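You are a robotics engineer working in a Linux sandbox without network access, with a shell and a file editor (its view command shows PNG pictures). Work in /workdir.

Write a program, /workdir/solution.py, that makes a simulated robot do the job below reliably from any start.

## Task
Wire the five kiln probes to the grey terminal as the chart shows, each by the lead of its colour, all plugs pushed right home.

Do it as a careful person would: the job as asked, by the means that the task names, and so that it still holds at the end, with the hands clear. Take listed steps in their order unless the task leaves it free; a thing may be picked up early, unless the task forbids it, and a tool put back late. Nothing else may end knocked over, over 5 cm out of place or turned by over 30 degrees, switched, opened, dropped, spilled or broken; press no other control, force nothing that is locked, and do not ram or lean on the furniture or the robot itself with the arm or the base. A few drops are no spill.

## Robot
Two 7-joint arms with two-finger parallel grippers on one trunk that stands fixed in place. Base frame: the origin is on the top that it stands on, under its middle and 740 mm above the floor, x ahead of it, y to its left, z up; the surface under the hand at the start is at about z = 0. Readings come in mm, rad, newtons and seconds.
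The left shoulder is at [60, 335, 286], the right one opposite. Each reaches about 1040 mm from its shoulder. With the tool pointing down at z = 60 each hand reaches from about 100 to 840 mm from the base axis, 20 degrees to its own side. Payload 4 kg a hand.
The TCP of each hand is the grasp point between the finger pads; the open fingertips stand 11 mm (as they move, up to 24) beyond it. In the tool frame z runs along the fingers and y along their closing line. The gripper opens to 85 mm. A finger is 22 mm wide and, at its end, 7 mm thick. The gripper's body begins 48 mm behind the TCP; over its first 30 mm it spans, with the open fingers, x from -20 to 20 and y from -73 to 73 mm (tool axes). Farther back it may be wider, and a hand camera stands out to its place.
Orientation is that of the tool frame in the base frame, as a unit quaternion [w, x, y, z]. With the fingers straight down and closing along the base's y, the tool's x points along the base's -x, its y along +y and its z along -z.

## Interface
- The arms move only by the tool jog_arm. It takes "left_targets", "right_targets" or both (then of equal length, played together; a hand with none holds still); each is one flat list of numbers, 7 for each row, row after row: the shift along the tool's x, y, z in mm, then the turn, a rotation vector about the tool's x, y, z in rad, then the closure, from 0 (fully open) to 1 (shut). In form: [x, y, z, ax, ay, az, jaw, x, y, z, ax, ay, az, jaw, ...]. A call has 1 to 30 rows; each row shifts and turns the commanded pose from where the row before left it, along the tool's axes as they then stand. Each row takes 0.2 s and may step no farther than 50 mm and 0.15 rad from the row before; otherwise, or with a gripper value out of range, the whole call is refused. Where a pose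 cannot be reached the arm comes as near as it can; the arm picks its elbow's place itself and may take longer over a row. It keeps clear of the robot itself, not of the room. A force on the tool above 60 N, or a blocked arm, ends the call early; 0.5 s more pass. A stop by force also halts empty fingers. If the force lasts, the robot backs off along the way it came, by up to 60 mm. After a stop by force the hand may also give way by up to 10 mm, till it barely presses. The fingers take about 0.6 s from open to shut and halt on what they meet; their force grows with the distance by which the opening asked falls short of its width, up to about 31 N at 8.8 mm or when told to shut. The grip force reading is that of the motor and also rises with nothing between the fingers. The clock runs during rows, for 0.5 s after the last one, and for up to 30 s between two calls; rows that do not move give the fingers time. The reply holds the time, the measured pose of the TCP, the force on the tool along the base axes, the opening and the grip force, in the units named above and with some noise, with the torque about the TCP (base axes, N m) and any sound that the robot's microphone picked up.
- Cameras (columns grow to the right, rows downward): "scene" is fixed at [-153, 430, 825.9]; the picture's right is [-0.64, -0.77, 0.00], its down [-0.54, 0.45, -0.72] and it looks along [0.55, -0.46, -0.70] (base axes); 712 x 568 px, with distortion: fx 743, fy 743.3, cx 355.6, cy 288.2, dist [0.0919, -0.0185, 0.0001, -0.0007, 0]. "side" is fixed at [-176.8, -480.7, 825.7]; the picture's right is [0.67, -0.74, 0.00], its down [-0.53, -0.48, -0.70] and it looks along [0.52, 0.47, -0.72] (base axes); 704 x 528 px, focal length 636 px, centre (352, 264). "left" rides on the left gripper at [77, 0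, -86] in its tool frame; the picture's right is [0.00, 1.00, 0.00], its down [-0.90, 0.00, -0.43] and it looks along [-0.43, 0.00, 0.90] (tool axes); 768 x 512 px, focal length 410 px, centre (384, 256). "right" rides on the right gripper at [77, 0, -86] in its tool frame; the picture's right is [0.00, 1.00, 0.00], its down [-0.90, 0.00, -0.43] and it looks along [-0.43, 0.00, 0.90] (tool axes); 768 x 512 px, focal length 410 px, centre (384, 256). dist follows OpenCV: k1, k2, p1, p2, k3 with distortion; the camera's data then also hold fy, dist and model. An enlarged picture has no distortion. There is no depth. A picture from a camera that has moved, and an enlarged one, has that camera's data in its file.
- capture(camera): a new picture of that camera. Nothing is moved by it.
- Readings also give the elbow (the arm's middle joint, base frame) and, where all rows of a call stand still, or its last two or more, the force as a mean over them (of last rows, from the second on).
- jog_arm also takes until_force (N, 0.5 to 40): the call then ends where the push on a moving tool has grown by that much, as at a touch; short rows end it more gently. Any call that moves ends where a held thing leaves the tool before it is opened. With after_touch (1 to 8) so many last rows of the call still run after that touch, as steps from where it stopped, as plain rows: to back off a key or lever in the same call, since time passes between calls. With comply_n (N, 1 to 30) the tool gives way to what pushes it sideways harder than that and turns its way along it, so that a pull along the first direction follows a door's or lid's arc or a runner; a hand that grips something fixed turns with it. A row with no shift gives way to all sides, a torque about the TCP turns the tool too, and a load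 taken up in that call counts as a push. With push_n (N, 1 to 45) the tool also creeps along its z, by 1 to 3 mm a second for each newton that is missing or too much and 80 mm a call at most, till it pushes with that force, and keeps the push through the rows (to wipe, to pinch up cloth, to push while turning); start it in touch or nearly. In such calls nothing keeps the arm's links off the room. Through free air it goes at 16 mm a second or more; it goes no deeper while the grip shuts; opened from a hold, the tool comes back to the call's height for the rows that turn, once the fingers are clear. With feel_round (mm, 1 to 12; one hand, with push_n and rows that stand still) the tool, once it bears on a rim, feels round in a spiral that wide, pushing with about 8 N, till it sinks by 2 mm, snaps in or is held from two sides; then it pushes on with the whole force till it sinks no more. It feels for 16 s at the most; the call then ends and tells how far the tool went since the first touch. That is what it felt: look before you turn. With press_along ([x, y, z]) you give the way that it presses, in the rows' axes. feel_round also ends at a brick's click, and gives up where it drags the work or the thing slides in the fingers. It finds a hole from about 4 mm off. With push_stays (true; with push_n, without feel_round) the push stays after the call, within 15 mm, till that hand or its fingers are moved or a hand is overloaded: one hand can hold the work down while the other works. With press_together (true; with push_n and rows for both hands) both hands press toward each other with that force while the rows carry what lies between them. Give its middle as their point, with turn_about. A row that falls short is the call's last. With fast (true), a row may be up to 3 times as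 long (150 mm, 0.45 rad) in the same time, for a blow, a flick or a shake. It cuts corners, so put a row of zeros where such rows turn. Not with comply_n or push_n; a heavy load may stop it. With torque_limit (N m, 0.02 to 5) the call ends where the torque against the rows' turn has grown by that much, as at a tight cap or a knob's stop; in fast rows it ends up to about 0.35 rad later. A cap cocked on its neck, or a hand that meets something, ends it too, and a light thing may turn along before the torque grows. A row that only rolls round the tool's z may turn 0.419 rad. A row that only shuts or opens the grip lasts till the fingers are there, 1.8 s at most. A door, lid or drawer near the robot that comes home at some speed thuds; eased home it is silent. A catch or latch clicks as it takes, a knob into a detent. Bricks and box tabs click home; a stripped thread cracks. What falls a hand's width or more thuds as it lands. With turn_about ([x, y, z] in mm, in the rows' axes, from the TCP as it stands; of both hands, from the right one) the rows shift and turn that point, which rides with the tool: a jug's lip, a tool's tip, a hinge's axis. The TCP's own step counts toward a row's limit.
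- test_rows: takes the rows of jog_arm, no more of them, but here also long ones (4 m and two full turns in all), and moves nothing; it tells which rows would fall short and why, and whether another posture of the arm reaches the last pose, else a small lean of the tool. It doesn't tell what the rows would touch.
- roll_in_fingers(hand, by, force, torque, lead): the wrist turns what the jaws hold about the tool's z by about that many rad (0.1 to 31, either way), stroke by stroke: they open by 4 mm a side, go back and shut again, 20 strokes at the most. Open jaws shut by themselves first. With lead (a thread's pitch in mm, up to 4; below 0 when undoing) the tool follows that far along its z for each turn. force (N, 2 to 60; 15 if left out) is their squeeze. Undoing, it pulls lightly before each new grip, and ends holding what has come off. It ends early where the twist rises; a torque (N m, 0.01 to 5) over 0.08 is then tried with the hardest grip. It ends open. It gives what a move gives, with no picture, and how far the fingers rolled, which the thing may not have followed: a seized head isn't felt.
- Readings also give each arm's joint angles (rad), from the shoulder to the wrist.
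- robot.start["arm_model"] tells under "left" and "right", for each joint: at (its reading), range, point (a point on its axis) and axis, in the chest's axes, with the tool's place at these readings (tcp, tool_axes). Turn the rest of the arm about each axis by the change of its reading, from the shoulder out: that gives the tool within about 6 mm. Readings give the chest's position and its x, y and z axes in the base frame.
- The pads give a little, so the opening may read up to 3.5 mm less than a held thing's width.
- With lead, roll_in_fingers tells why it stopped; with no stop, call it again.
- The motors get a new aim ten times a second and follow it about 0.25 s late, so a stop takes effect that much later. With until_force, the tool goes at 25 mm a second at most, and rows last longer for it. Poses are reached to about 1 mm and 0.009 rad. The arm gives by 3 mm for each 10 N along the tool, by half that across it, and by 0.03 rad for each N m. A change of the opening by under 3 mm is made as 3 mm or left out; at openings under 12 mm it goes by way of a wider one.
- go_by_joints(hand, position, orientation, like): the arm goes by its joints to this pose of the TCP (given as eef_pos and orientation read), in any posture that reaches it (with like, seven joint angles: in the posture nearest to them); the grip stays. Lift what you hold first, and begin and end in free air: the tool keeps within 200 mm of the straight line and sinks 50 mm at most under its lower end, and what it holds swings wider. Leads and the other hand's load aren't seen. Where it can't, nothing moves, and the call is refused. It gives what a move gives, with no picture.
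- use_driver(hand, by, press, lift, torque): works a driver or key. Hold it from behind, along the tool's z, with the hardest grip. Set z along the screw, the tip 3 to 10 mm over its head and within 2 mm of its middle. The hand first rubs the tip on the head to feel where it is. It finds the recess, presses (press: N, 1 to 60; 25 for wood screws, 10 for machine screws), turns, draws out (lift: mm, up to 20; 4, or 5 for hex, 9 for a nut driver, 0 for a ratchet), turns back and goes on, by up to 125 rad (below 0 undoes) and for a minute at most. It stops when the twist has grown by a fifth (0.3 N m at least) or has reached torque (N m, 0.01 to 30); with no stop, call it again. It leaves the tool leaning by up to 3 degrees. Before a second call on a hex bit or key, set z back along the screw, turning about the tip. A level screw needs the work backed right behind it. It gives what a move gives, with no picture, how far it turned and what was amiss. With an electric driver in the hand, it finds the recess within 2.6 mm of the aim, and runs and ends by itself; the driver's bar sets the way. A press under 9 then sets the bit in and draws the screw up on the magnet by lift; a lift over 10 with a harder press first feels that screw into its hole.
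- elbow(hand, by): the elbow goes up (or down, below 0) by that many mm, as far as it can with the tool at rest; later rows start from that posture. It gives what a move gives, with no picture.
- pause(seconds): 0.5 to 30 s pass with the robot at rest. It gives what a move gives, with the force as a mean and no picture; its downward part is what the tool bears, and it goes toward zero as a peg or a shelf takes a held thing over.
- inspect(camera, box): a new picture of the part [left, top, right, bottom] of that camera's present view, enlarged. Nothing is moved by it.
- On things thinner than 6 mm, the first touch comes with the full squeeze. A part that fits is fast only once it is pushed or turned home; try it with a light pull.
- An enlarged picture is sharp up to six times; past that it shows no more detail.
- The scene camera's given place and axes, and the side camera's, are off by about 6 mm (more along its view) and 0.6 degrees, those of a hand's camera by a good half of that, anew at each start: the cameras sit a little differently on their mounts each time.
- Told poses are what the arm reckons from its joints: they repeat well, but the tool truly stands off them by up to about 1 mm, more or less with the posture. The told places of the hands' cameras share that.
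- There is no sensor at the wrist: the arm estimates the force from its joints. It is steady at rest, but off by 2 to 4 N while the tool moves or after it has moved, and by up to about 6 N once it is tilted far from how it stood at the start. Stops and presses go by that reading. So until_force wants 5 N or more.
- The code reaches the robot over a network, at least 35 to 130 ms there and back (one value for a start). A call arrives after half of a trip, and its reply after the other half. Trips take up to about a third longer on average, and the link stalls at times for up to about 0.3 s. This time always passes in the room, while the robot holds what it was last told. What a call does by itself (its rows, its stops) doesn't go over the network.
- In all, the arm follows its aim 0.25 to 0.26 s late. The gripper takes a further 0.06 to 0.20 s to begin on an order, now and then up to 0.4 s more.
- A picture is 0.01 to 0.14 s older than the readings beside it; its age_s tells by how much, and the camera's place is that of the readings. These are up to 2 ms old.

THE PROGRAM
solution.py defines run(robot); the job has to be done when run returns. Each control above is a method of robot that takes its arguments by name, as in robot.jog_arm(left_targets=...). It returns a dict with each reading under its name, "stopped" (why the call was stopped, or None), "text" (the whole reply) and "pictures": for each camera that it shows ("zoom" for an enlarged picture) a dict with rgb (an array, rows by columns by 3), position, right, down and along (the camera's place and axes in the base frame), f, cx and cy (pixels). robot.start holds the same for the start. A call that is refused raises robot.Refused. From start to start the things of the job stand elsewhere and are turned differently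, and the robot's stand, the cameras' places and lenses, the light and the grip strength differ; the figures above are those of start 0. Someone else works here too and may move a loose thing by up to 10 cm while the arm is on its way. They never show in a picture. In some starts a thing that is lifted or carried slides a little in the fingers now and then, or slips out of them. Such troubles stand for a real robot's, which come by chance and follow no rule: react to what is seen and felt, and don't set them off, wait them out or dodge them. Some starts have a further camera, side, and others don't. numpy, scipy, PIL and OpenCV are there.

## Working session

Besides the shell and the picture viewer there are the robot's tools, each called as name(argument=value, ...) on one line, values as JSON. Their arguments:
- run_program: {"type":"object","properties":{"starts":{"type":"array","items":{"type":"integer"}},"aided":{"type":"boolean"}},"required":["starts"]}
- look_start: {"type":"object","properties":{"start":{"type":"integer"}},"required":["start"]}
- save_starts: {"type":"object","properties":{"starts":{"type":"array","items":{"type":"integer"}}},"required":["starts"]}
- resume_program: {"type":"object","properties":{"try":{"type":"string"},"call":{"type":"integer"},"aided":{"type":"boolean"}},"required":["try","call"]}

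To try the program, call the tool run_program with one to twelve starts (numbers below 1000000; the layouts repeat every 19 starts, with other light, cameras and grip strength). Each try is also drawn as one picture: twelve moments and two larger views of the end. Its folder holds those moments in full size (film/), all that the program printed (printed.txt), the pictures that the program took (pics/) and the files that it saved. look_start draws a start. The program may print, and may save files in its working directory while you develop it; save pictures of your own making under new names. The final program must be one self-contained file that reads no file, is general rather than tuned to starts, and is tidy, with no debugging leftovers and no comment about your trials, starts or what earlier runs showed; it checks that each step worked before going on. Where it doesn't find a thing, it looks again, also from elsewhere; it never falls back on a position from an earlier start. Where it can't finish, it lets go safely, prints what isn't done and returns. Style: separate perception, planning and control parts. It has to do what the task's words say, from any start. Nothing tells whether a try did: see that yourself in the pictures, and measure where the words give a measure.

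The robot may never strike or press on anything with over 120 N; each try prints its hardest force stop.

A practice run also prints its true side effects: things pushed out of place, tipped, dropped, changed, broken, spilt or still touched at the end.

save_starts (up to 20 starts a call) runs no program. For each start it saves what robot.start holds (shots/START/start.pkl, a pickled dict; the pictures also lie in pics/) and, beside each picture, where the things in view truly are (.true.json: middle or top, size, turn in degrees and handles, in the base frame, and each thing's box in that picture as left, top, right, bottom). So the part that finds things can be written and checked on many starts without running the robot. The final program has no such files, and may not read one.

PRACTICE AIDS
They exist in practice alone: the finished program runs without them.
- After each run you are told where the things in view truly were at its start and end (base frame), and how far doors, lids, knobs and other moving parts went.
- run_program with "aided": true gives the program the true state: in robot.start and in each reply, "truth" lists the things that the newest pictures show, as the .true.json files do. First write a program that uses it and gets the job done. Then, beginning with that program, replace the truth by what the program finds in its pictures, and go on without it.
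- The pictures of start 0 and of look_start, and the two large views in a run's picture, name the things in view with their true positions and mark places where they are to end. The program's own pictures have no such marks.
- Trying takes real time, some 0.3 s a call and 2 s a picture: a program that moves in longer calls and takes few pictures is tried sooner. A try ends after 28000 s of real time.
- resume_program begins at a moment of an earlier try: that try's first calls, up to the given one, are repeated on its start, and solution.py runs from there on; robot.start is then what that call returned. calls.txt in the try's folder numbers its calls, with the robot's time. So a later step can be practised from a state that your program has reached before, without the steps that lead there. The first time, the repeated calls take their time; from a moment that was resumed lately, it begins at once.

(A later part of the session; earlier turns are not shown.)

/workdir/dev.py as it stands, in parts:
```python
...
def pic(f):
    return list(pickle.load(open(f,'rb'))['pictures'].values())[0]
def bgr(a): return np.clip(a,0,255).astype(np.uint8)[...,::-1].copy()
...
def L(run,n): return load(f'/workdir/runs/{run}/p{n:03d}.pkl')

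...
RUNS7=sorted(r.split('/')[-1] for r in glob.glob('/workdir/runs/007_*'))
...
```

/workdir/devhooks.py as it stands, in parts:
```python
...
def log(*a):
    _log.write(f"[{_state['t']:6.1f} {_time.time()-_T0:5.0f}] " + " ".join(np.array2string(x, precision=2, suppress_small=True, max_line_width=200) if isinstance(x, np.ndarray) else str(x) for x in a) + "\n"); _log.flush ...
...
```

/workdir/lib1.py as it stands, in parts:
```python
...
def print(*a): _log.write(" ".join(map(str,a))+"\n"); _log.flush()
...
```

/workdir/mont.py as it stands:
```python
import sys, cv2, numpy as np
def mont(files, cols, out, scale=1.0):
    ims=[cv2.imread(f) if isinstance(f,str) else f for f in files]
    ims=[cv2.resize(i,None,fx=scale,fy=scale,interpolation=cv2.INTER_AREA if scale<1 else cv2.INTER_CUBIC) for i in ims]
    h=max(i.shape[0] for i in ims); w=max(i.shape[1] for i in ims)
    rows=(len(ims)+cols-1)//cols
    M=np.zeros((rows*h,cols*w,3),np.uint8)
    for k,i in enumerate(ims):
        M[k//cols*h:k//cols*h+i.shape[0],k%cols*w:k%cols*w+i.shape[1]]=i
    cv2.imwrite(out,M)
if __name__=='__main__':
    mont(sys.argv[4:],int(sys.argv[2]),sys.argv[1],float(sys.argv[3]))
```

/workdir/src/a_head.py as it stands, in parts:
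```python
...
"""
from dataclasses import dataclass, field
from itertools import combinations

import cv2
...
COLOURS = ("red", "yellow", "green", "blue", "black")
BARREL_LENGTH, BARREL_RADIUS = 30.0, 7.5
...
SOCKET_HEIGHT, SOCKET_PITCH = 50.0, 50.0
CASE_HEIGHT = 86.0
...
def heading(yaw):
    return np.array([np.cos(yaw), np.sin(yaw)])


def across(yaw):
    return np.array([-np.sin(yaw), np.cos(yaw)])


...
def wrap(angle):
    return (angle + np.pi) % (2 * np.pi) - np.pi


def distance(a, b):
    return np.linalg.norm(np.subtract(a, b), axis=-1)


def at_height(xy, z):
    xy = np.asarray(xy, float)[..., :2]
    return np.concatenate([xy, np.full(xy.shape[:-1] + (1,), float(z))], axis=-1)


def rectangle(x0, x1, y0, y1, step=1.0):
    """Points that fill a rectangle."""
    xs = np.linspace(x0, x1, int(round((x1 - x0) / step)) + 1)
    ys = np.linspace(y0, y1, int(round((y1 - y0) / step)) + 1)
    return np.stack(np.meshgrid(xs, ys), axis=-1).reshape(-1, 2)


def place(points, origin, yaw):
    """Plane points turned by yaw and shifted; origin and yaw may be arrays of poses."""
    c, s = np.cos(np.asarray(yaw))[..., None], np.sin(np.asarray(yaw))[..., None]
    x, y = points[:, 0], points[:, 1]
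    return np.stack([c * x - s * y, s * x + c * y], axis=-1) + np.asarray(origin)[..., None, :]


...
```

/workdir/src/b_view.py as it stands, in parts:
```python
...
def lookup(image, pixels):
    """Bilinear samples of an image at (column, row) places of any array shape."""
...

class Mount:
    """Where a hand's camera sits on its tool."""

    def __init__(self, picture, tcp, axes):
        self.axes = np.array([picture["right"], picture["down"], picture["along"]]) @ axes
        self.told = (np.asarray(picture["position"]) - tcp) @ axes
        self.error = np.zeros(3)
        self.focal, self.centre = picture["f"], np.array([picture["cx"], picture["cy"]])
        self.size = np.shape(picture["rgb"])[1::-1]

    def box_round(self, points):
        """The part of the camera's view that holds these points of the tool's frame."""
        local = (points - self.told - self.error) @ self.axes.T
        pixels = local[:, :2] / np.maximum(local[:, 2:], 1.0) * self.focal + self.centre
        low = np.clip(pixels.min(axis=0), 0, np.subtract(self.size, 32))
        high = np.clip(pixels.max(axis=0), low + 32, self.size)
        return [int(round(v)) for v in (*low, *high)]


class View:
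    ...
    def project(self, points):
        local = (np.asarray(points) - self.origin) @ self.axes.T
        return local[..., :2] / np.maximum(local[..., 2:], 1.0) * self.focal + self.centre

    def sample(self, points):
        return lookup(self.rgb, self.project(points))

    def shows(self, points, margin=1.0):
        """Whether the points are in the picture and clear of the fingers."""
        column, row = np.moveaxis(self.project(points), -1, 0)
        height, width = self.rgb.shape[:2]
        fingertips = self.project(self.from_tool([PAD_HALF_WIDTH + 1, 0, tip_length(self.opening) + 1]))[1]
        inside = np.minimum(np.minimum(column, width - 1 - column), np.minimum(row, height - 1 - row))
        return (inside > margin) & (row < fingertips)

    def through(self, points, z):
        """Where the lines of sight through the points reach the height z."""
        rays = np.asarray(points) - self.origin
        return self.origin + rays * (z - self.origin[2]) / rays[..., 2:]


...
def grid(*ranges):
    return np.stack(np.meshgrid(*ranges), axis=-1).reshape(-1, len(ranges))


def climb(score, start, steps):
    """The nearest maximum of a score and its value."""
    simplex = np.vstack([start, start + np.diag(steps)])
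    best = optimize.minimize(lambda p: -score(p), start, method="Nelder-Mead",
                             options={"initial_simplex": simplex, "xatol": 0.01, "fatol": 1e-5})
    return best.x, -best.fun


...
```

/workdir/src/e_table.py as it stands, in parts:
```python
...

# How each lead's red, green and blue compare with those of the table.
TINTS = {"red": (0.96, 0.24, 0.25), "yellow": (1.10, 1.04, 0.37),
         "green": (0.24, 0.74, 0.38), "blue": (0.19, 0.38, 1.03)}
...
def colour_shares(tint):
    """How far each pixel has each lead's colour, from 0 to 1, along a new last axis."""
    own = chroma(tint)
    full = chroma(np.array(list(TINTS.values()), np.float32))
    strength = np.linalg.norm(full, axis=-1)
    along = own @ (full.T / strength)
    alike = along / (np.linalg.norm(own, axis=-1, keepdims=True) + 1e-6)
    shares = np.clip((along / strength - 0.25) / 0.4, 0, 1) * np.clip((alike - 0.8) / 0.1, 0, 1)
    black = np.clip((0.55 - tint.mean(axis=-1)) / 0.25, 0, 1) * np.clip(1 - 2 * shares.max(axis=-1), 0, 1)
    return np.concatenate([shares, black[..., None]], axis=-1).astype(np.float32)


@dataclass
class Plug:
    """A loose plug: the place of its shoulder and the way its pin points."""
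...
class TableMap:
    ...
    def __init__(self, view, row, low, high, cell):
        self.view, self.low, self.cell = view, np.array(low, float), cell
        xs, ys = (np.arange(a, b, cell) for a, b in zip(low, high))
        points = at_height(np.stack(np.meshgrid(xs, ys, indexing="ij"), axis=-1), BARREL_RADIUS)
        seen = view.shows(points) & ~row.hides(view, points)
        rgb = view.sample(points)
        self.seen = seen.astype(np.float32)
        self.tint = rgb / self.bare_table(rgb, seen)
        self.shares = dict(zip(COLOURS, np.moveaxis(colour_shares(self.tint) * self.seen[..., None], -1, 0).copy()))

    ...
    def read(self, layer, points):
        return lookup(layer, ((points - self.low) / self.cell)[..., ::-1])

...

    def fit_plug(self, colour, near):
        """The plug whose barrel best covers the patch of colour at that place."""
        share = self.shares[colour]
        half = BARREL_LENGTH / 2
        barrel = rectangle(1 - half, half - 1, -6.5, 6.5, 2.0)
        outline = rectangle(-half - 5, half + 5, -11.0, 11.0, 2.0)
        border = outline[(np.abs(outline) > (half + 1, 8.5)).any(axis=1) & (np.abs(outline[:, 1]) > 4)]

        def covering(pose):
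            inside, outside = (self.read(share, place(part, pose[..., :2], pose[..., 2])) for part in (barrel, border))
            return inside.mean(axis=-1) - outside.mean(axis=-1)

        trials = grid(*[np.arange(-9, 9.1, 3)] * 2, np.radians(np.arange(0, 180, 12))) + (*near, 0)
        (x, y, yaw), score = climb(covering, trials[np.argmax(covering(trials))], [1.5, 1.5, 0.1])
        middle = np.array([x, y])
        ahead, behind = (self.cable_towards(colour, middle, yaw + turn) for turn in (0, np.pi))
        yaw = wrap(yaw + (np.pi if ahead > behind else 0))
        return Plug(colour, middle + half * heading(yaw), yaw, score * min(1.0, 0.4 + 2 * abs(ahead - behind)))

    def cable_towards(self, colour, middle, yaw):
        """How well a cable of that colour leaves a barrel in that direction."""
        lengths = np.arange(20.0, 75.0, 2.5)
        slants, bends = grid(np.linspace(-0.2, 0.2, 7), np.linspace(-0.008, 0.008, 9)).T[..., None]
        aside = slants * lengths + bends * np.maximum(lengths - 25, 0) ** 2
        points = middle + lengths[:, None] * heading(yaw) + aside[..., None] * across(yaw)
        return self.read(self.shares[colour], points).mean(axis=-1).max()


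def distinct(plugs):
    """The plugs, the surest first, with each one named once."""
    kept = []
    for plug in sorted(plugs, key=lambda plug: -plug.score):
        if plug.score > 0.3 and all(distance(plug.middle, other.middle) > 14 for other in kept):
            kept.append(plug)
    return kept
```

View /workdir/view/m1.png

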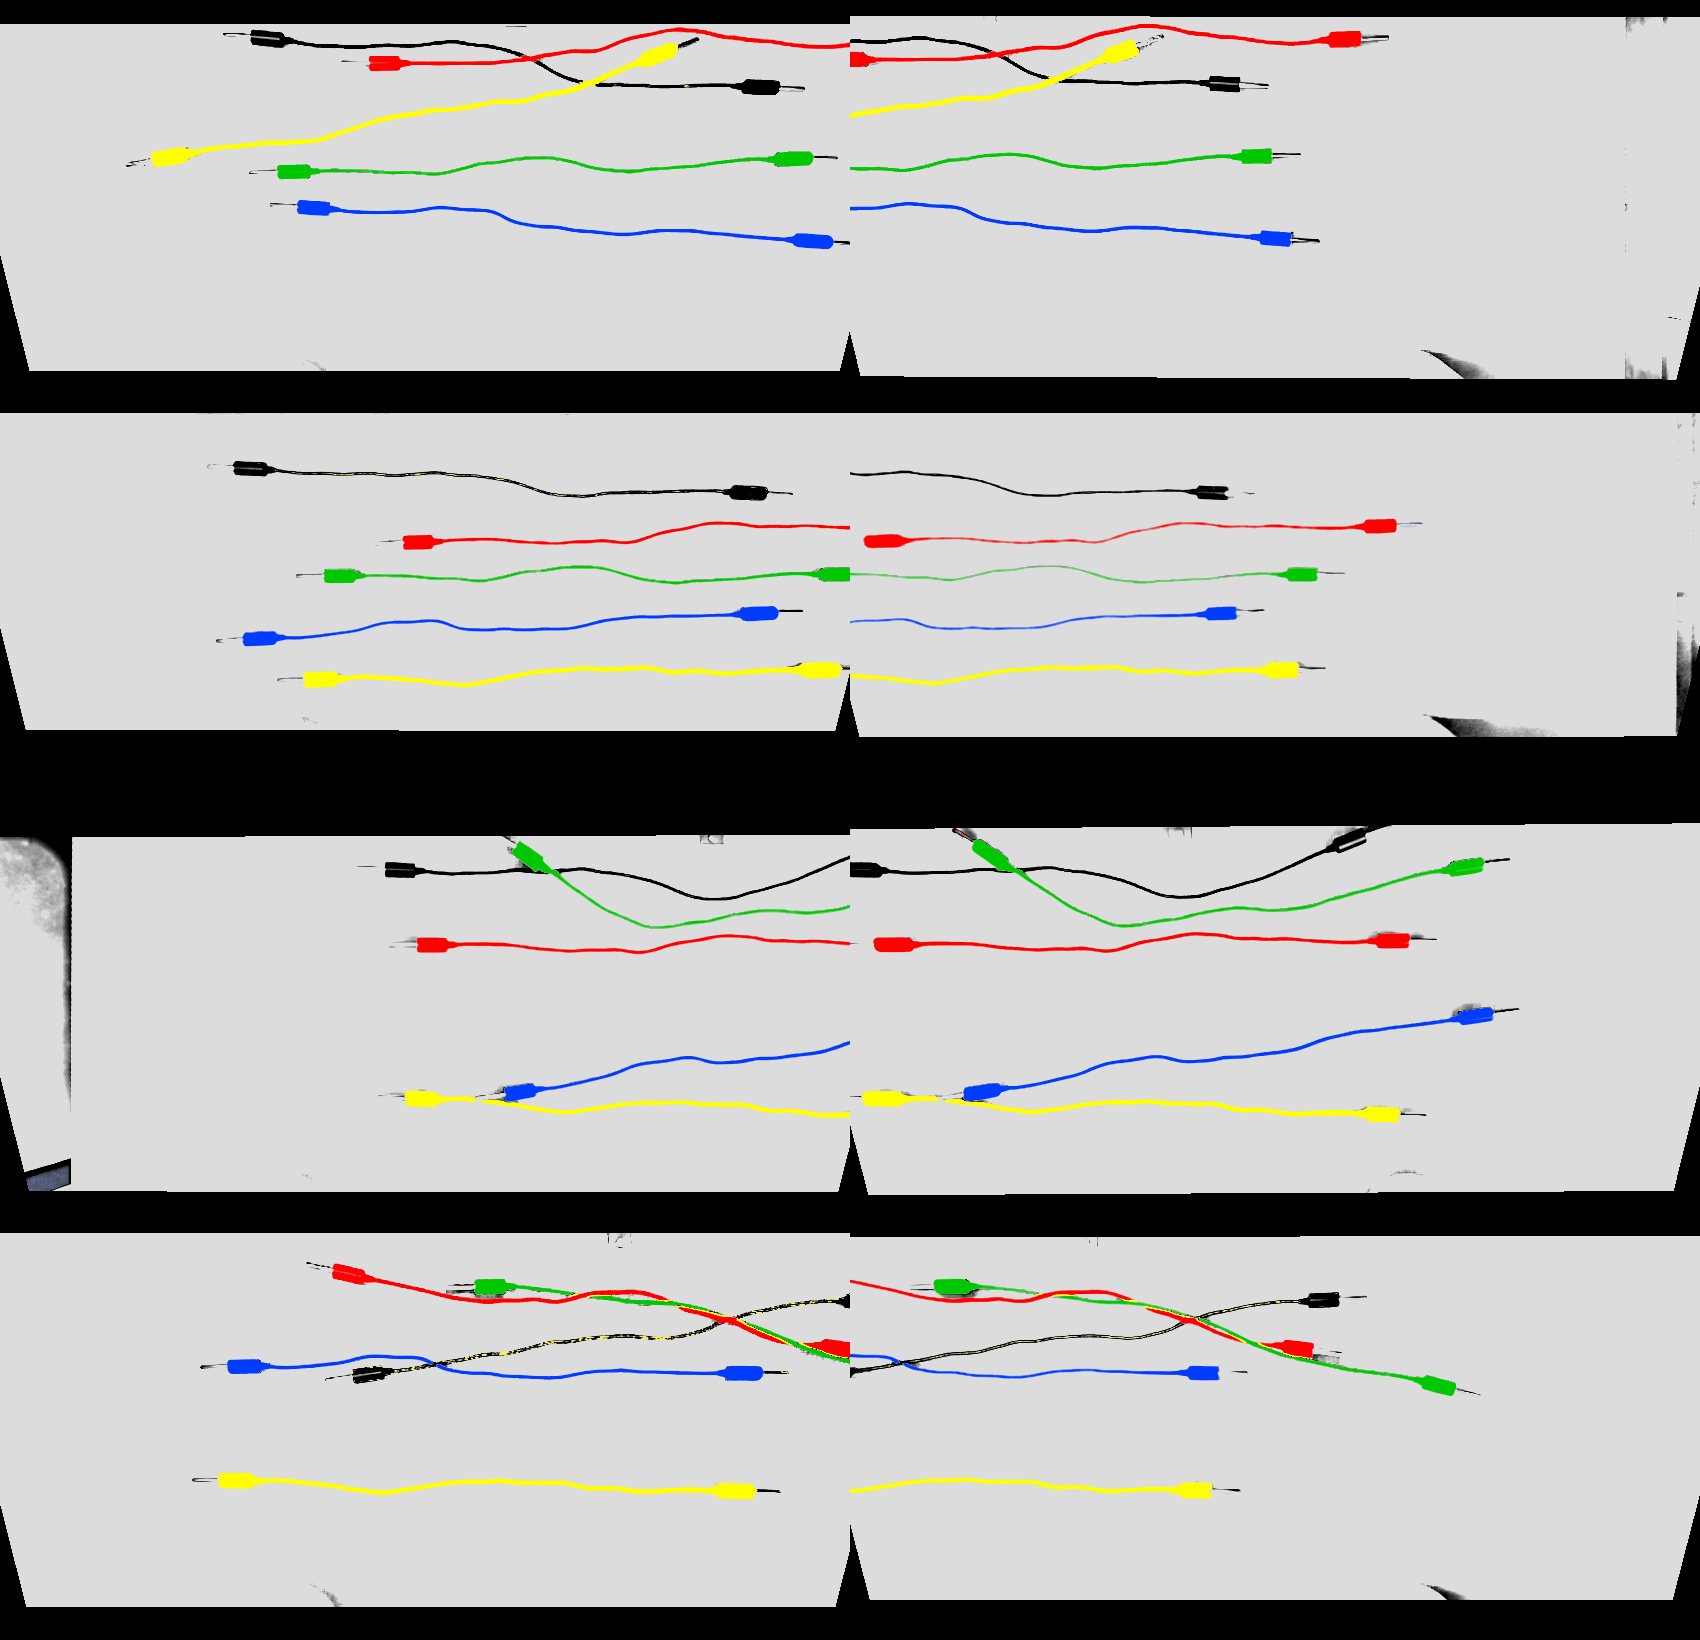

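```bash
cd /workdir && python3 - <<'E'
s=open('/workdir/src/e_table.py').read()
a=s.index('    def fit_plug'); b=s.index('def distinct')
s=s[:a]+'''    def fit_plug(self, colour, near):
        """The plug whose barrel best covers the patch of colour at that place."""
        half = BARREL_LENGTH / 2
        barrel = rectangle(1 - half, half - 1, -6.5, 6.5, 2.0)
        outline = rectangle(-half - 5, half + 5, 5.0, 11.0, 2.0)
        flank = outline[(np.abs(outline) > (half + 1, 8.5)).any(axis=1)]

        def cover(part, pose, layer=self.shares[colour]):
            return self.read(layer, place(part, pose[..., :2], pose[..., 2])).mean(axis=-1)

        def fit(pose):
            return cover(barrel, pose) - (cover(flank, pose) + cover(-flank, pose)) / 2

        trials = grid(*[np.arange(-9, 9.1, 3)] * 2, np.radians(np.arange(0, 180, 12))) + (*near, 0)
        pose, _ = climb(fit, trials[np.argmax(fit(trials))], [1.5, 1.5, 0.1])
        ahead, behind = (self.cable_towards(colour, pose[:2], pose[2] + turn) for turn in (0, np.pi))
        yaw = wrap(pose[2] + (np.pi if ahead > behind else 0))
        score = cover(barrel, pose) - max(cover(flank, pose), cover(-flank, pose))
        score *= min(1.0, 0.4 + 2 * abs(ahead - behind)) * cover(np.vstack([flank, -flank]), pose, self.seen) ** 2
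        return Plug(colour, pose[:2] + half * heading(yaw), yaw, float(score))

    def cable_towards(self, colour, middle, yaw):
        """How well a cable of that colour leaves a barrel in that direction."""
        lengths = np.arange(20.0, 75.0, 2.5)
        slants, bends = grid(np.linspace(-0.2, 0.2, 7), np.linspace(-0.008, 0.008, 9)).T[..., None]
        aside = slants * lengths + bends * np.maximum(lengths - 25, 0) ** 2
        on, left, right = (self.read(self.shares[colour], middle + lengths[:, None] * heading(yaw)
                                     + (aside[..., None] + shift) * across(yaw)) for shift in (0, 8, -8))
        return (on - np.maximum(left, right)).mean(axis=-1).max()


'''+s[b:]
s=s.replace('''    black = np.clip((0.55 - tint.mean(axis=-1)) / 0.25, 0, 1) * np.clip(1 - 2 * shares.max(axis=-1), 0, 1)
''','''    shares *= np.clip((tint.max(axis=-1, keepdims=True) - 0.25) / 0.2, 0, 1)
    level = tint.mean(axis=-1)
    shares[..., COLOURS.index("yellow")] *= np.clip((level - 0.4) / 0.2, 0, 1)
    black = np.clip((0.55 - level) / 0.25, 0, 1) * np.clip(1 - 2 * shares.max(axis=-1), 0, 1)
''')
# colours go to their own part
a=s.index("# How each lead's"); b=s.index('@dataclass')
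col=s[a:b]; s=s[:a]+s[b:]
open('/workdir/src/e_table.py','w').write(s)
v=open('/workdir/src/b_view.py').read()
v=v.replace("class Mount:",col+"class Mount:")
open('/workdir/src/b_view.py','w').write(v)
E
python3 t1.py
cat > src/c_sockets.py <<'E'
# ---------------------------------------------------------------------------
# Perception: sockets and their labels
# ---------------------------------------------------------------------------

@dataclass(eq=False)
class Socket:
    """A socket in a face that looks at the robot. The chart gives it a colour."""
    xy: np.ndarray
    contrast: float
    label: np.ndarray
    on_terminal: bool
    colour: str = ""
    filled: bool = False


def socket_contrast(view, places):
    """How much darker a socket-sized spot on an upright face is than all round it."""
    blur = max(0.5, 0.5 * view.focal / distance(view.origin, places.reshape(-1, 3).mean(axis=0)))
    shade = np.log(cv2.GaussianBlur(view.rgb.mean(axis=2), (0, 0), blur) + 12)
    turns = np.linspace(0, 2 * np.pi, 8, endpoint=False)
    circle = np.stack([0 * turns, np.cos(turns), np.sin(turns)], axis=-1)
    inside = np.mean([lookup(shade, view.project(places + 2.0 * step)) for step in circle], axis=0)
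    outside = np.min([lookup(shade, view.project(places + 6.0 * step)) for step in circle], axis=0)
    return np.where(view.shows(places, margin=12 * blur), outside - inside, 0.0)


def socket_level(low, high, cell):
    return at_height(mesh(low, high, cell), SOCKET_HEIGHT)


def find_terminal(view):
    """The middle one of five evenly spaced sockets in a row, or None."""
    places = socket_level((260, -450), (620, 450), 1.0)
    contrast = socket_contrast(view, places)
    nearby = ndimage.maximum_filter(contrast, size=(7, 5))
    weakest = np.min([np.roll(nearby, int(k * SOCKET_PITCH), axis=1) for k in range(-2, 3)], axis=0)
    score = np.minimum(contrast, weakest) + 0.1 * contrast
    best = np.unravel_index(np.argmax(score), score.shape)
    return places[best][:2] if score[best] > 0.45 else None


def socket_spots(view, low, high):
    """The centre and the contrast of each socket-like spot in a stretch of the faces."""
    places = socket_level(low, high, 0.5)
    contrast = socket_contrast(view, places)
    spots = []
    for peak in np.argwhere((contrast > 0.25) & (contrast == ndimage.maximum_filter(contrast, size=31))):
        best = contrast[tuple(peak)]
        core = (contrast > 0.7 * best) & (distance(places, places[tuple(peak)]) < 5)
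        spots.append((places[core][:, :2].mean(axis=0), float(best)))
    return spots


def find_sockets(view, terminal, low, high):
    """The labelled sockets in a stretch of the row that the terminal stands in."""
    sockets = []
    for xy, contrast in socket_spots(view, (terminal[0] - 12, low), (terminal[0] + 12, high)):
        on_terminal = abs(xy[1] - terminal[1]) < 2.5 * SOCKET_PITCH
        height, aside = np.moveaxis(mesh((-31.5, -22.5), (-8.0, 22.5), 0.25), -1, 0)
        patch = np.stack([xy[0] + 0 * aside, xy[1] - aside, SOCKET_HEIGHT - height], axis=-1)
        if view.shows(patch).all():
            label = lettering(view.sample(patch).mean(axis=-1), dark=on_terminal)
            if label is not None:
                sockets.append(Socket(xy, contrast, label, on_terminal))
    return sockets


def lettering(patch, dark):
    """The writing on a plain patch, cut to its outline and scaled to one size, or None."""
    ink = cv2.GaussianBlur(-patch if dark else patch, (0, 0), 1.0)
    middle = ink[:, ink.shape[1] // 5:-ink.shape[1] // 5]
    ground, full = np.percentile(middle, (30, 97))
    parts, _ = ndimage.label(ink > (ground + full) / 2)
    letters = [k + 1 for k, (rows, columns) in enumerate(ndimage.find_objects(parts))
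               if 0.35 < (rows.stop - rows.start) / len(ink) < 0.97
               and 0.2 < (rows.stop + rows.start) / 2 / len(ink) < 0.8
               and columns.stop - columns.start > 0.12 * len(ink)]
    if not letters or full - ground < 20:
        return None
    mask = np.isin(parts, letters)
    box = ndimage.find_objects(mask.astype(int))[0]
    shape = cv2.GaussianBlur(cv2.resize(mask[box].astype(np.float32), (48, 32), interpolation=cv2.INTER_AREA),
                             (0, 0), 1.2)
    shape -= shape.mean()
    return shape.ravel() / (np.linalg.norm(shape) + 1e-6)


class Row:
    """The terminal and the probes, which stand side by side."""

    def __init__(self, sockets):
        self.sockets = sockets
        self.face = float(np.median([socket.xy[0] for socket in sockets]))
        self.ends = (min(socket.xy[1] for socket in sockets) - 45, max(socket.xy[1] for socket in sockets) + 45)

    def of(self, colour):
        return [socket for socket in self.sockets if socket.colour == colour]

    def filled(self):
        return [socket for socket in self.sockets if socket.filled]

    def hides(self, view, points):
        """Whether the cases or the plugs in them hide these points of the table."""
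        level = view.through(points, SOCKET_HEIGHT)
        hidden = (view.through(points, 0.0)[..., 0] > self.face - 4) | (level[..., 0] > self.face - 4)
        for socket in self.filled():
            hidden |= (level[..., 0] > self.face - 50) & (np.abs(level[..., 1] - socket.xy[1]) < 16)
        return hidden


E
cat > src/d_chart.py <<'E'
# ---------------------------------------------------------------------------
# Perception: the chart
# ---------------------------------------------------------------------------

# Where a line's two labels stand: along its coloured bar, and in lines from it.
PROBE_CELL = ((-0.285, -0.60), (-0.012, 0.18))
TERMINAL_CELL = ((1.025, -0.60), (1.18, 0.18))


def chart_tint(view):
    bright = view.rgb[view.rgb.mean(axis=2) >= np.percentile(view.rgb.mean(axis=2), 75)]
    return view.rgb / np.median(bright, axis=0)


def find_bars(view, face):
    """The two ends, left one first, of each coloured bar that shows above the cases."""
    shares = colour_shares(chart_tint(view))
    skyline = view.project([face, view.origin[1], CASE_HEIGHT])[1]
    bars = {}
    for colour, share in zip(TINTS, np.moveaxis(shares, -1, 0)):
        parts, count = ndimage.label(cv2.blur(share, (7, 1)) > 0.3)
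        longest = 0.06 * view.rgb.shape[1]
        for k, (rows, columns) in enumerate(ndimage.find_objects(parts)):
            if columns.stop - columns.start > longest and rows.start > skyline:
                row, column = np.nonzero(parts == k + 1)
                line = np.polyfit(column, row, 1)
                if np.std(row - np.polyval(line, column)) < 0.02 * np.ptp(column):
                    longest = np.ptp(column)
                    bars[colour] = np.array([(c, np.polyval(line, c)) for c in (column.max(), column.min())])
    return bars


def box_round_bars(view, bars):
    """The part of the picture that holds the bars and their labels."""
    ends = np.vstack(list(bars.values()))
    margin = np.ptp(ends[:, 0]) * np.array([0.45, 0.35])
    corners = np.clip([ends.min(axis=0) - margin, ends.max(axis=0) + margin], 0, view.rgb.shape[1::-1])
    return [int(v) for v in corners.ravel()]


def read_chart(view, face):
    """For each lead colour the probe's label and the terminal's label, or None."""
    bars = find_bars(view, face)
    if len(bars) < len(TINTS):
        return None
    order = sorted(bars, key=lambda colour: -bars[colour][:, 1].mean())
    gaps = -np.diff([bars[colour][:, 1].mean() for colour in order])
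    lines = dict(zip(order, np.cumsum([0, *np.round(gaps / np.median(gaps))])))
    ends = np.array([(end, lines[colour]) for colour in order for end in (0, 1)], float)
    pixels = np.vstack([bars[colour] for colour in order])
    warp = cv2.findHomography(ends, pixels)[0]
    if warp is None or max(lines.values()) >= len(COLOURS):
        return None

    def to_picture(points):
        return cv2.perspectiveTransform(points.reshape(1, -1, 2), warp).reshape(points.shape)

    def patch(line, low, high):
        points = np.stack(np.meshgrid(np.arange(low[0], high[0], 0.0015), np.linspace(low[1], high[1], 90)), axis=-1)
        return lookup(shade, to_picture(points + (0, line)))

    if distance(to_picture(ends), pixels).max() > 0.2 * np.median(gaps):
        return None
    shade = view.rgb.mean(axis=2)
    free = set(range(int(max(lines.values())) + 1 - len(COLOURS), len(COLOURS))) - set(lines.values())
    lines["black"] = min(free, key=lambda line: patch(line, (0.1, -0.05), (0.9, 0.05)).mean())
    chart = {colour: (lettering(patch(line, *PROBE_CELL), dark=False), lettering(patch(line, *TERMINAL_CELL), dark=True))
             for colour, line in lines.items()}
    return None if any(label is None for pair in chart.values() for label in pair) else chart


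def match_labels(chart, sockets):
    """The sockets that the chart names, each with its lead's colour, or None if a label is in doubt."""
    named = []
    for column, on_terminal in enumerate((False, True)):
        group = [socket for socket in sockets if socket.on_terminal == on_terminal]
        if len(group) < len(COLOURS):
            return None
        likeness = np.array([[chart[colour][column] @ socket.label for socket in group] for colour in COLOURS])
        lines, picks = optimize.linear_sum_assignment(likeness, maximize=True)
        if likeness[lines, picks].min() < 0.6 or (likeness.argmax(axis=1) != picks).any():
            return None
        named += [replace(group[pick], colour=colour) for colour, pick in zip(COLOURS, picks)]
    return named


E
python3 - <<'E'
p='/workdir/src/a_head.py'; s=open(p).read()
s=s.replace("from dataclasses import dataclass, field\nfrom itertools import combinations\n","from dataclasses import dataclass, replace\n")
s=s.replace('''def place(points''','''def mesh(low, high, cell):
    """The points of a plane grid, as an array over its first and second coordinate."""
    return np.stack(np.meshgrid(*(np.arange(a, b, cell) for a, b in zip(low, high)), indexing="ij"), axis=-1)


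def place(points''')
open(p,'w').write(s)
p='/workdir/src/e_table.py'; s=open(p).read()
s=s.replace('''        xs, ys = (np.arange(a, b, cell) for a, b in zip(low, high))
        points = at_height(np.stack(np.meshgrid(xs, ys, indexing="ij"), axis=-1), BARREL_RADIUS)
''','''        points = at_height(mesh(low, high, cell), BARREL_RADIUS)
''')
open(p,'w').write(s+"\n\n")
E
cat > t2.py <<'E'
from dev import *
np.set_printoptions(precision=2,suppress=True,linewidth=200)
ims=[]
for r in RUNS7:
    term=find_terminal(L(r,5)); S=[]
    for n in (8,9,11,12):
        for s in find_sockets(L(r,n),term,term[1]-450,term[1]+450):
            if all(distance(s.xy,o.xy)>20 for o in S): S.append(s)
    S.sort(key=lambda s:-s.xy[1])
    v=L(r,13); b=find_bars(v,term[0])
    ch=read_chart(L(r,14),term[0])
    print(r,len(S),np.array([s.contrast for s in S]),list(b),box_round_bars(v,b), 'plain ok' if read_chart(v,term[0]) and match_labels(read_chart(v,term[0]),S) else 'plain no')
    if ch is None: print('no chart'); continue
    M=match_labels(ch,S)
    print('   ',M and [(s.colour,int(s.xy[1]-term[1])) for s in M])
    for col,on in enumerate((False,True)):
        lk=np.array([[ch[c][col]@s.label for s in S if s.on_terminal==on] for c in COLOURS]); so=np.sort(lk,1)
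        print('    best',so[:,-1],'second',so[:,-2])
    g=[s.label for s in S]+[ch[c][k] for k in (0,1) for c in COLOURS]
    ims.append(np.hstack([np.pad(cv2.normalize(x.reshape(32,48),None,0,255,cv2.NORM_MINMAX),3) for x in g]).astype(np.uint8)[...,None].repeat(3,2))
mont(ims,1,'view/m1.png',1)
E
python3 t2.py
```

```text
007_start21 3 0.35 []
007_start21 4 0.24 []
007_start22 3 0.29 []
007_start22 4 0.25 []
007_start23 3 0.28 [('FALSE', 'black', array([428., 555.]), 0.32)]
007_start23 4 0.33 []
007_start25 3 0.26 []
007_start25 4 0.27 []
007_start28 3 0.25 []
007_start28 4 0.3 []
007_start30 3 0.33 []
007_start30 4 0.29 []
007_start31 3 0.23 []
007_start31 4 0.23 []
007_start32 3 0.25 []
007_start32 4 0.26 []
007_start33 3 0.27 []
007_start33 4 0.3 []
007_start37 3 0.28 [('FALSE', 'black', array([429., 555.]), 0.31)]
007_start37 4 0.3 []
std [2.028 2.424 2.112 0.057] mean [-1.691 -0.199  0.115  0.921] min score [0.564 0.788 0.794 0.799 0.808 0.819 0.825 0.829] axial 0.25024535834204137
black yaw err [ 1.  2. -0.  0.  2.  2. -1.  2. -0. 11.  2. -0.  2. -0.  2. -0.  2.  1.
  0.  2. -0. -1. -1. -1. -4.  1.  1.  0.  2.  0. -1.]
[[-0.233 -0.067 -1.531]
 [-0.468 -0.028  0.126]]
007_start21 9 [1.16 1.1  1.4  1.73 2.29 1.8  2.01 1.16 1.34] ['red', 'yellow', 'green', 'blue'] [189, 90, 569, 350] plain no
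    None
    best [0.99 0.99 0.99 0.99 0.99] second [0.06 0.52 0.49 0.26 0.17]
    best [0.81 0.88 0.92 0.93 0.56] second [0.35 0.51 0.25 0.13 0.09]
007_start22 9 [1.25 1.28 1.19 1.81 1.82 1.75 1.83 1.06 0.98] ['red', 'yellow', 'green', 'blue'] [184, 79, 570, 346] plain no
    None
    best [0.99 0.97 0.99 0.98 0.99] second [0.04 0.52 0.43 0.26 0.17]
    best [0.89 0.93 0.95 0.95 0.49] second [0.4  0.52 0.26 0.07 0.06]
007_start23 9 [1.32 1.58 1.62 2.32 1.9  1.94 2.06 1.44 1.42] ['red', 'yellow', 'green', 'blue'] [189, 82, 575, 345] plain no
    None
    best [0.99 0.99 1.   0.99 0.99] second [0.05 0.47 0.52 0.25 0.18]
    best [0.94 0.87 0.97 0.98 0.53] second [0.37 0.53 0.25 0.02 0.06]
007_start25 9 [1.14 1.39 1.11 1.88 1.93 1.89 1.91 1.23 1.2 ] ['red', 'yellow', 'green', 'blue'] [183, 75, 574, 348] plain no
    None
    best [0.99 0.99 0.99 0.99 0.99] second [0.04 0.51 0.52 0.26 0.17]
    best [0.93 0.89 0.29 0.95 0.93] second [ 0.42  0.55 -0.01  0.08  0.53]
007_start28 10 [0.98 1.07 1.04 1.75 1.79 1.78 1.77 1.97 1.06 1.11] ['red', 'yellow', 'green', 'blue'] [188, 75, 579, 350] plain ok
    [('red', 347), ('yellow', 273), ('green', 199), ('blue', -321), ('black', -217), ('red', 50), ('yellow', 0), ('green', 100), ('blue', -53), ('black', -103)]
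    best [0.99 0.98 0.99 0.99 0.99] second [0.03 0.49 0.52 0.27 0.16]
    best [0.93 0.84 0.98 0.97 0.93] second [0.43 0.56 0.29 0.07 0.52]
007_start30 9 [1.37 1.29 1.25 1.94 1.94 1.96 1.98 1.14 1.09] ['red', 'yellow', 'green', 'blue'] [185, 74, 576, 350] plain no
    None
    best [0.99 0.97 0.99 0.99 0.99] second [0.03 0.54 0.48 0.26 0.19]
    best [0.93 0.89 0.25 0.97 0.93] second [ 0.45  0.58 -0.02  0.1   0.54]
007_start31 10 [0.9  1.01 1.01 1.78 1.96 1.92 1.63 1.94 1.03 1.12] ['red', 'yellow', 'green', 'blue'] [191, 79, 577, 345] plain ok
    [('red', 346), ('yellow', 272), ('green', 198), ('blue', -319), ('black', -215), ('red', 50), ('yellow', 1), ('green', 100), ('blue', -50), ('black', -100)]
    best [0.99 0.98 0.99 0.98 0.99] second [0.04 0.47 0.51 0.26 0.19]
    best [0.92 0.9  0.94 0.96 0.81] second [0.44 0.52 0.29 0.09 0.56]
007_start32 9 [1.18 1.23 1.17 1.73 1.79 1.87 1.94 1.14 1.1 ] ['red', 'yellow', 'green', 'blue'] [189, 86, 572, 349] plain no
    None
    best [0.98 0.99 0.99 0.99 0.99] second [0.04 0.52 0.51 0.25 0.17]
    best [0.9  0.9  0.22 0.94 0.93] second [ 0.46  0.55 -0.02  0.04  0.56]
007_start33 9 [0.99 0.99 1.   1.7  1.75 1.74 1.72 0.98 1.04] ['red', 'yellow', 'green', 'blue'] [187, 74, 574, 348] plain no
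    None
    best [0.99 0.99 0.99 0.99 0.99] second [0.04 0.51 0.48 0.27 0.15]
    best [0.9  0.91 0.25 0.94 0.93] second [ 0.38  0.55 -0.05  0.09  0.55]
007_start37 10 [0.95 0.85 0.89 1.64 1.76 1.73 1.81 1.81 1.29 1.1 ] ['red', 'yellow', 'green', 'blue'] [182, 70, 576, 346] plain ok
    [('red', 348), ('yellow', 273), ('green', 198), ('blue', -321), ('black', -218), ('red', 50), ('yellow', 0), ('green', 99), ('blue', -56), ('black', -105)]
    best [1.   0.98 0.99 0.99 1.  ] second [0.04 0.51 0.55 0.25 0.17]
    best [0.93 0.91 0.96 0.97 0.88] second [0.46 0.53 0.25 0.07 0.56]
```

View /workdir/view/m1.png

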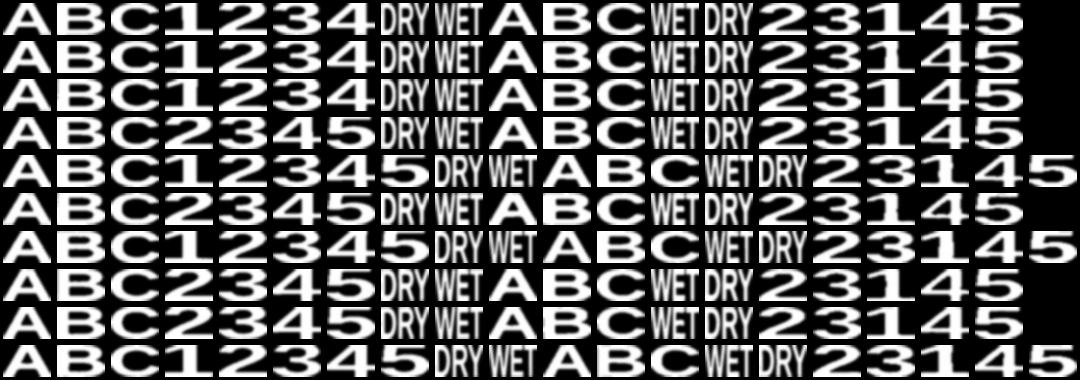

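```bash
cd /workdir && python3 - <<'E'
from dev import *
ims=[]
for s in (1,3,4,5,8):
    for k in ('pre','in0','in1','in3'):
        ims.append(bgr(pic(f'runs/006_start{s}/{k}.pkl')['rgb'])[::-1,::-1])
for f in ('e_lz','f_lz','g_lz'): ims.append(bgr(pic(f'runs/003_start0/{f}.pkl')['rgb'])[::-1,::-1])
ims.append(bgr(pic(f'runs/004_start0/a_l.pkl')['rgb'])[::-1,::-1])
mont(ims,4,'view/m1.png',0.5)
E
for s in 1 3 4 5 8; do grep "REL \(grasp\|down\)" runs/006_start$s/log.txt | cut -c1-60; done
```

```text
REL grasp [-12.7   0.5  19.4] -5.0 89 [294.0, 141.0, 8.0] 14
REL down [-12.5   0.2  19.5] -100.0 88 [382.0, 50.0, 50.0] 1
REL down [-12.6   0.1  20.2] -98.0 89 [382.0, 50.0, 50.0] 14
REL down [-12.2   0.   19.8] -98.0 89 [382.0, 50.0, 50.0] 14
REL grasp [-11.5   0.2  18. ] -2.0 90 [328.0, -140.0, 8.0] 1
REL down [-10.9   0.   18.8] 90.0 90 [327.0, -50.0, 51.0] 15
REL down [-11.2  -0.1  18.1] 90.0 90 [327.0, -50.0, 52.0] 15
REL down [-11.   -0.2  18.3] 90.0 90 [327.0, -50.0, 52.0] 15
REL grasp [-12.3   1.1  19.2] 180.0 90 [341.0, -325.0, 7.0] 
REL down [-12.9  -0.8  18. ] -91.0 90 [397.0, -51.0, 52.0] 1
REL down [-12.7  -0.4  18.7] -91.0 90 [397.0, -50.0, 51.0] 1
REL down [-12.6   0.2  18.1] -91.0 90 [397.0, -50.0, 52.0] 1
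REL grasp [-13.   -1.2  19.6] -172.0 90 [331.0, -338.0, 7.0]
REL down [-12.4   0.1  18.9] -91.0 90 [396.0, -50.0, 51.0] 1
REL down [-12.2  -0.1  18.6] -90.0 90 [396.0, -50.0, 51.0] 1
REL down [-12.   -0.2  18.8] -92.0 90 [396.0, -50.0, 51.0] 1
REL grasp [-12.3  -0.7  18.2] 178.0 90 [337.0, -441.0, 8.0] 
REL down [-12.2  -0.3  18.6] -92.0 90 [374.0, -50.0, 52.0] 1
REL down [-12.3  -0.7  18.9] -93.0 90 [374.0, -51.0, 52.0] 1
REL down [-12.2  -0.1  18.9] -93.0 90 [374.0, -50.0, 53.0] 1
```

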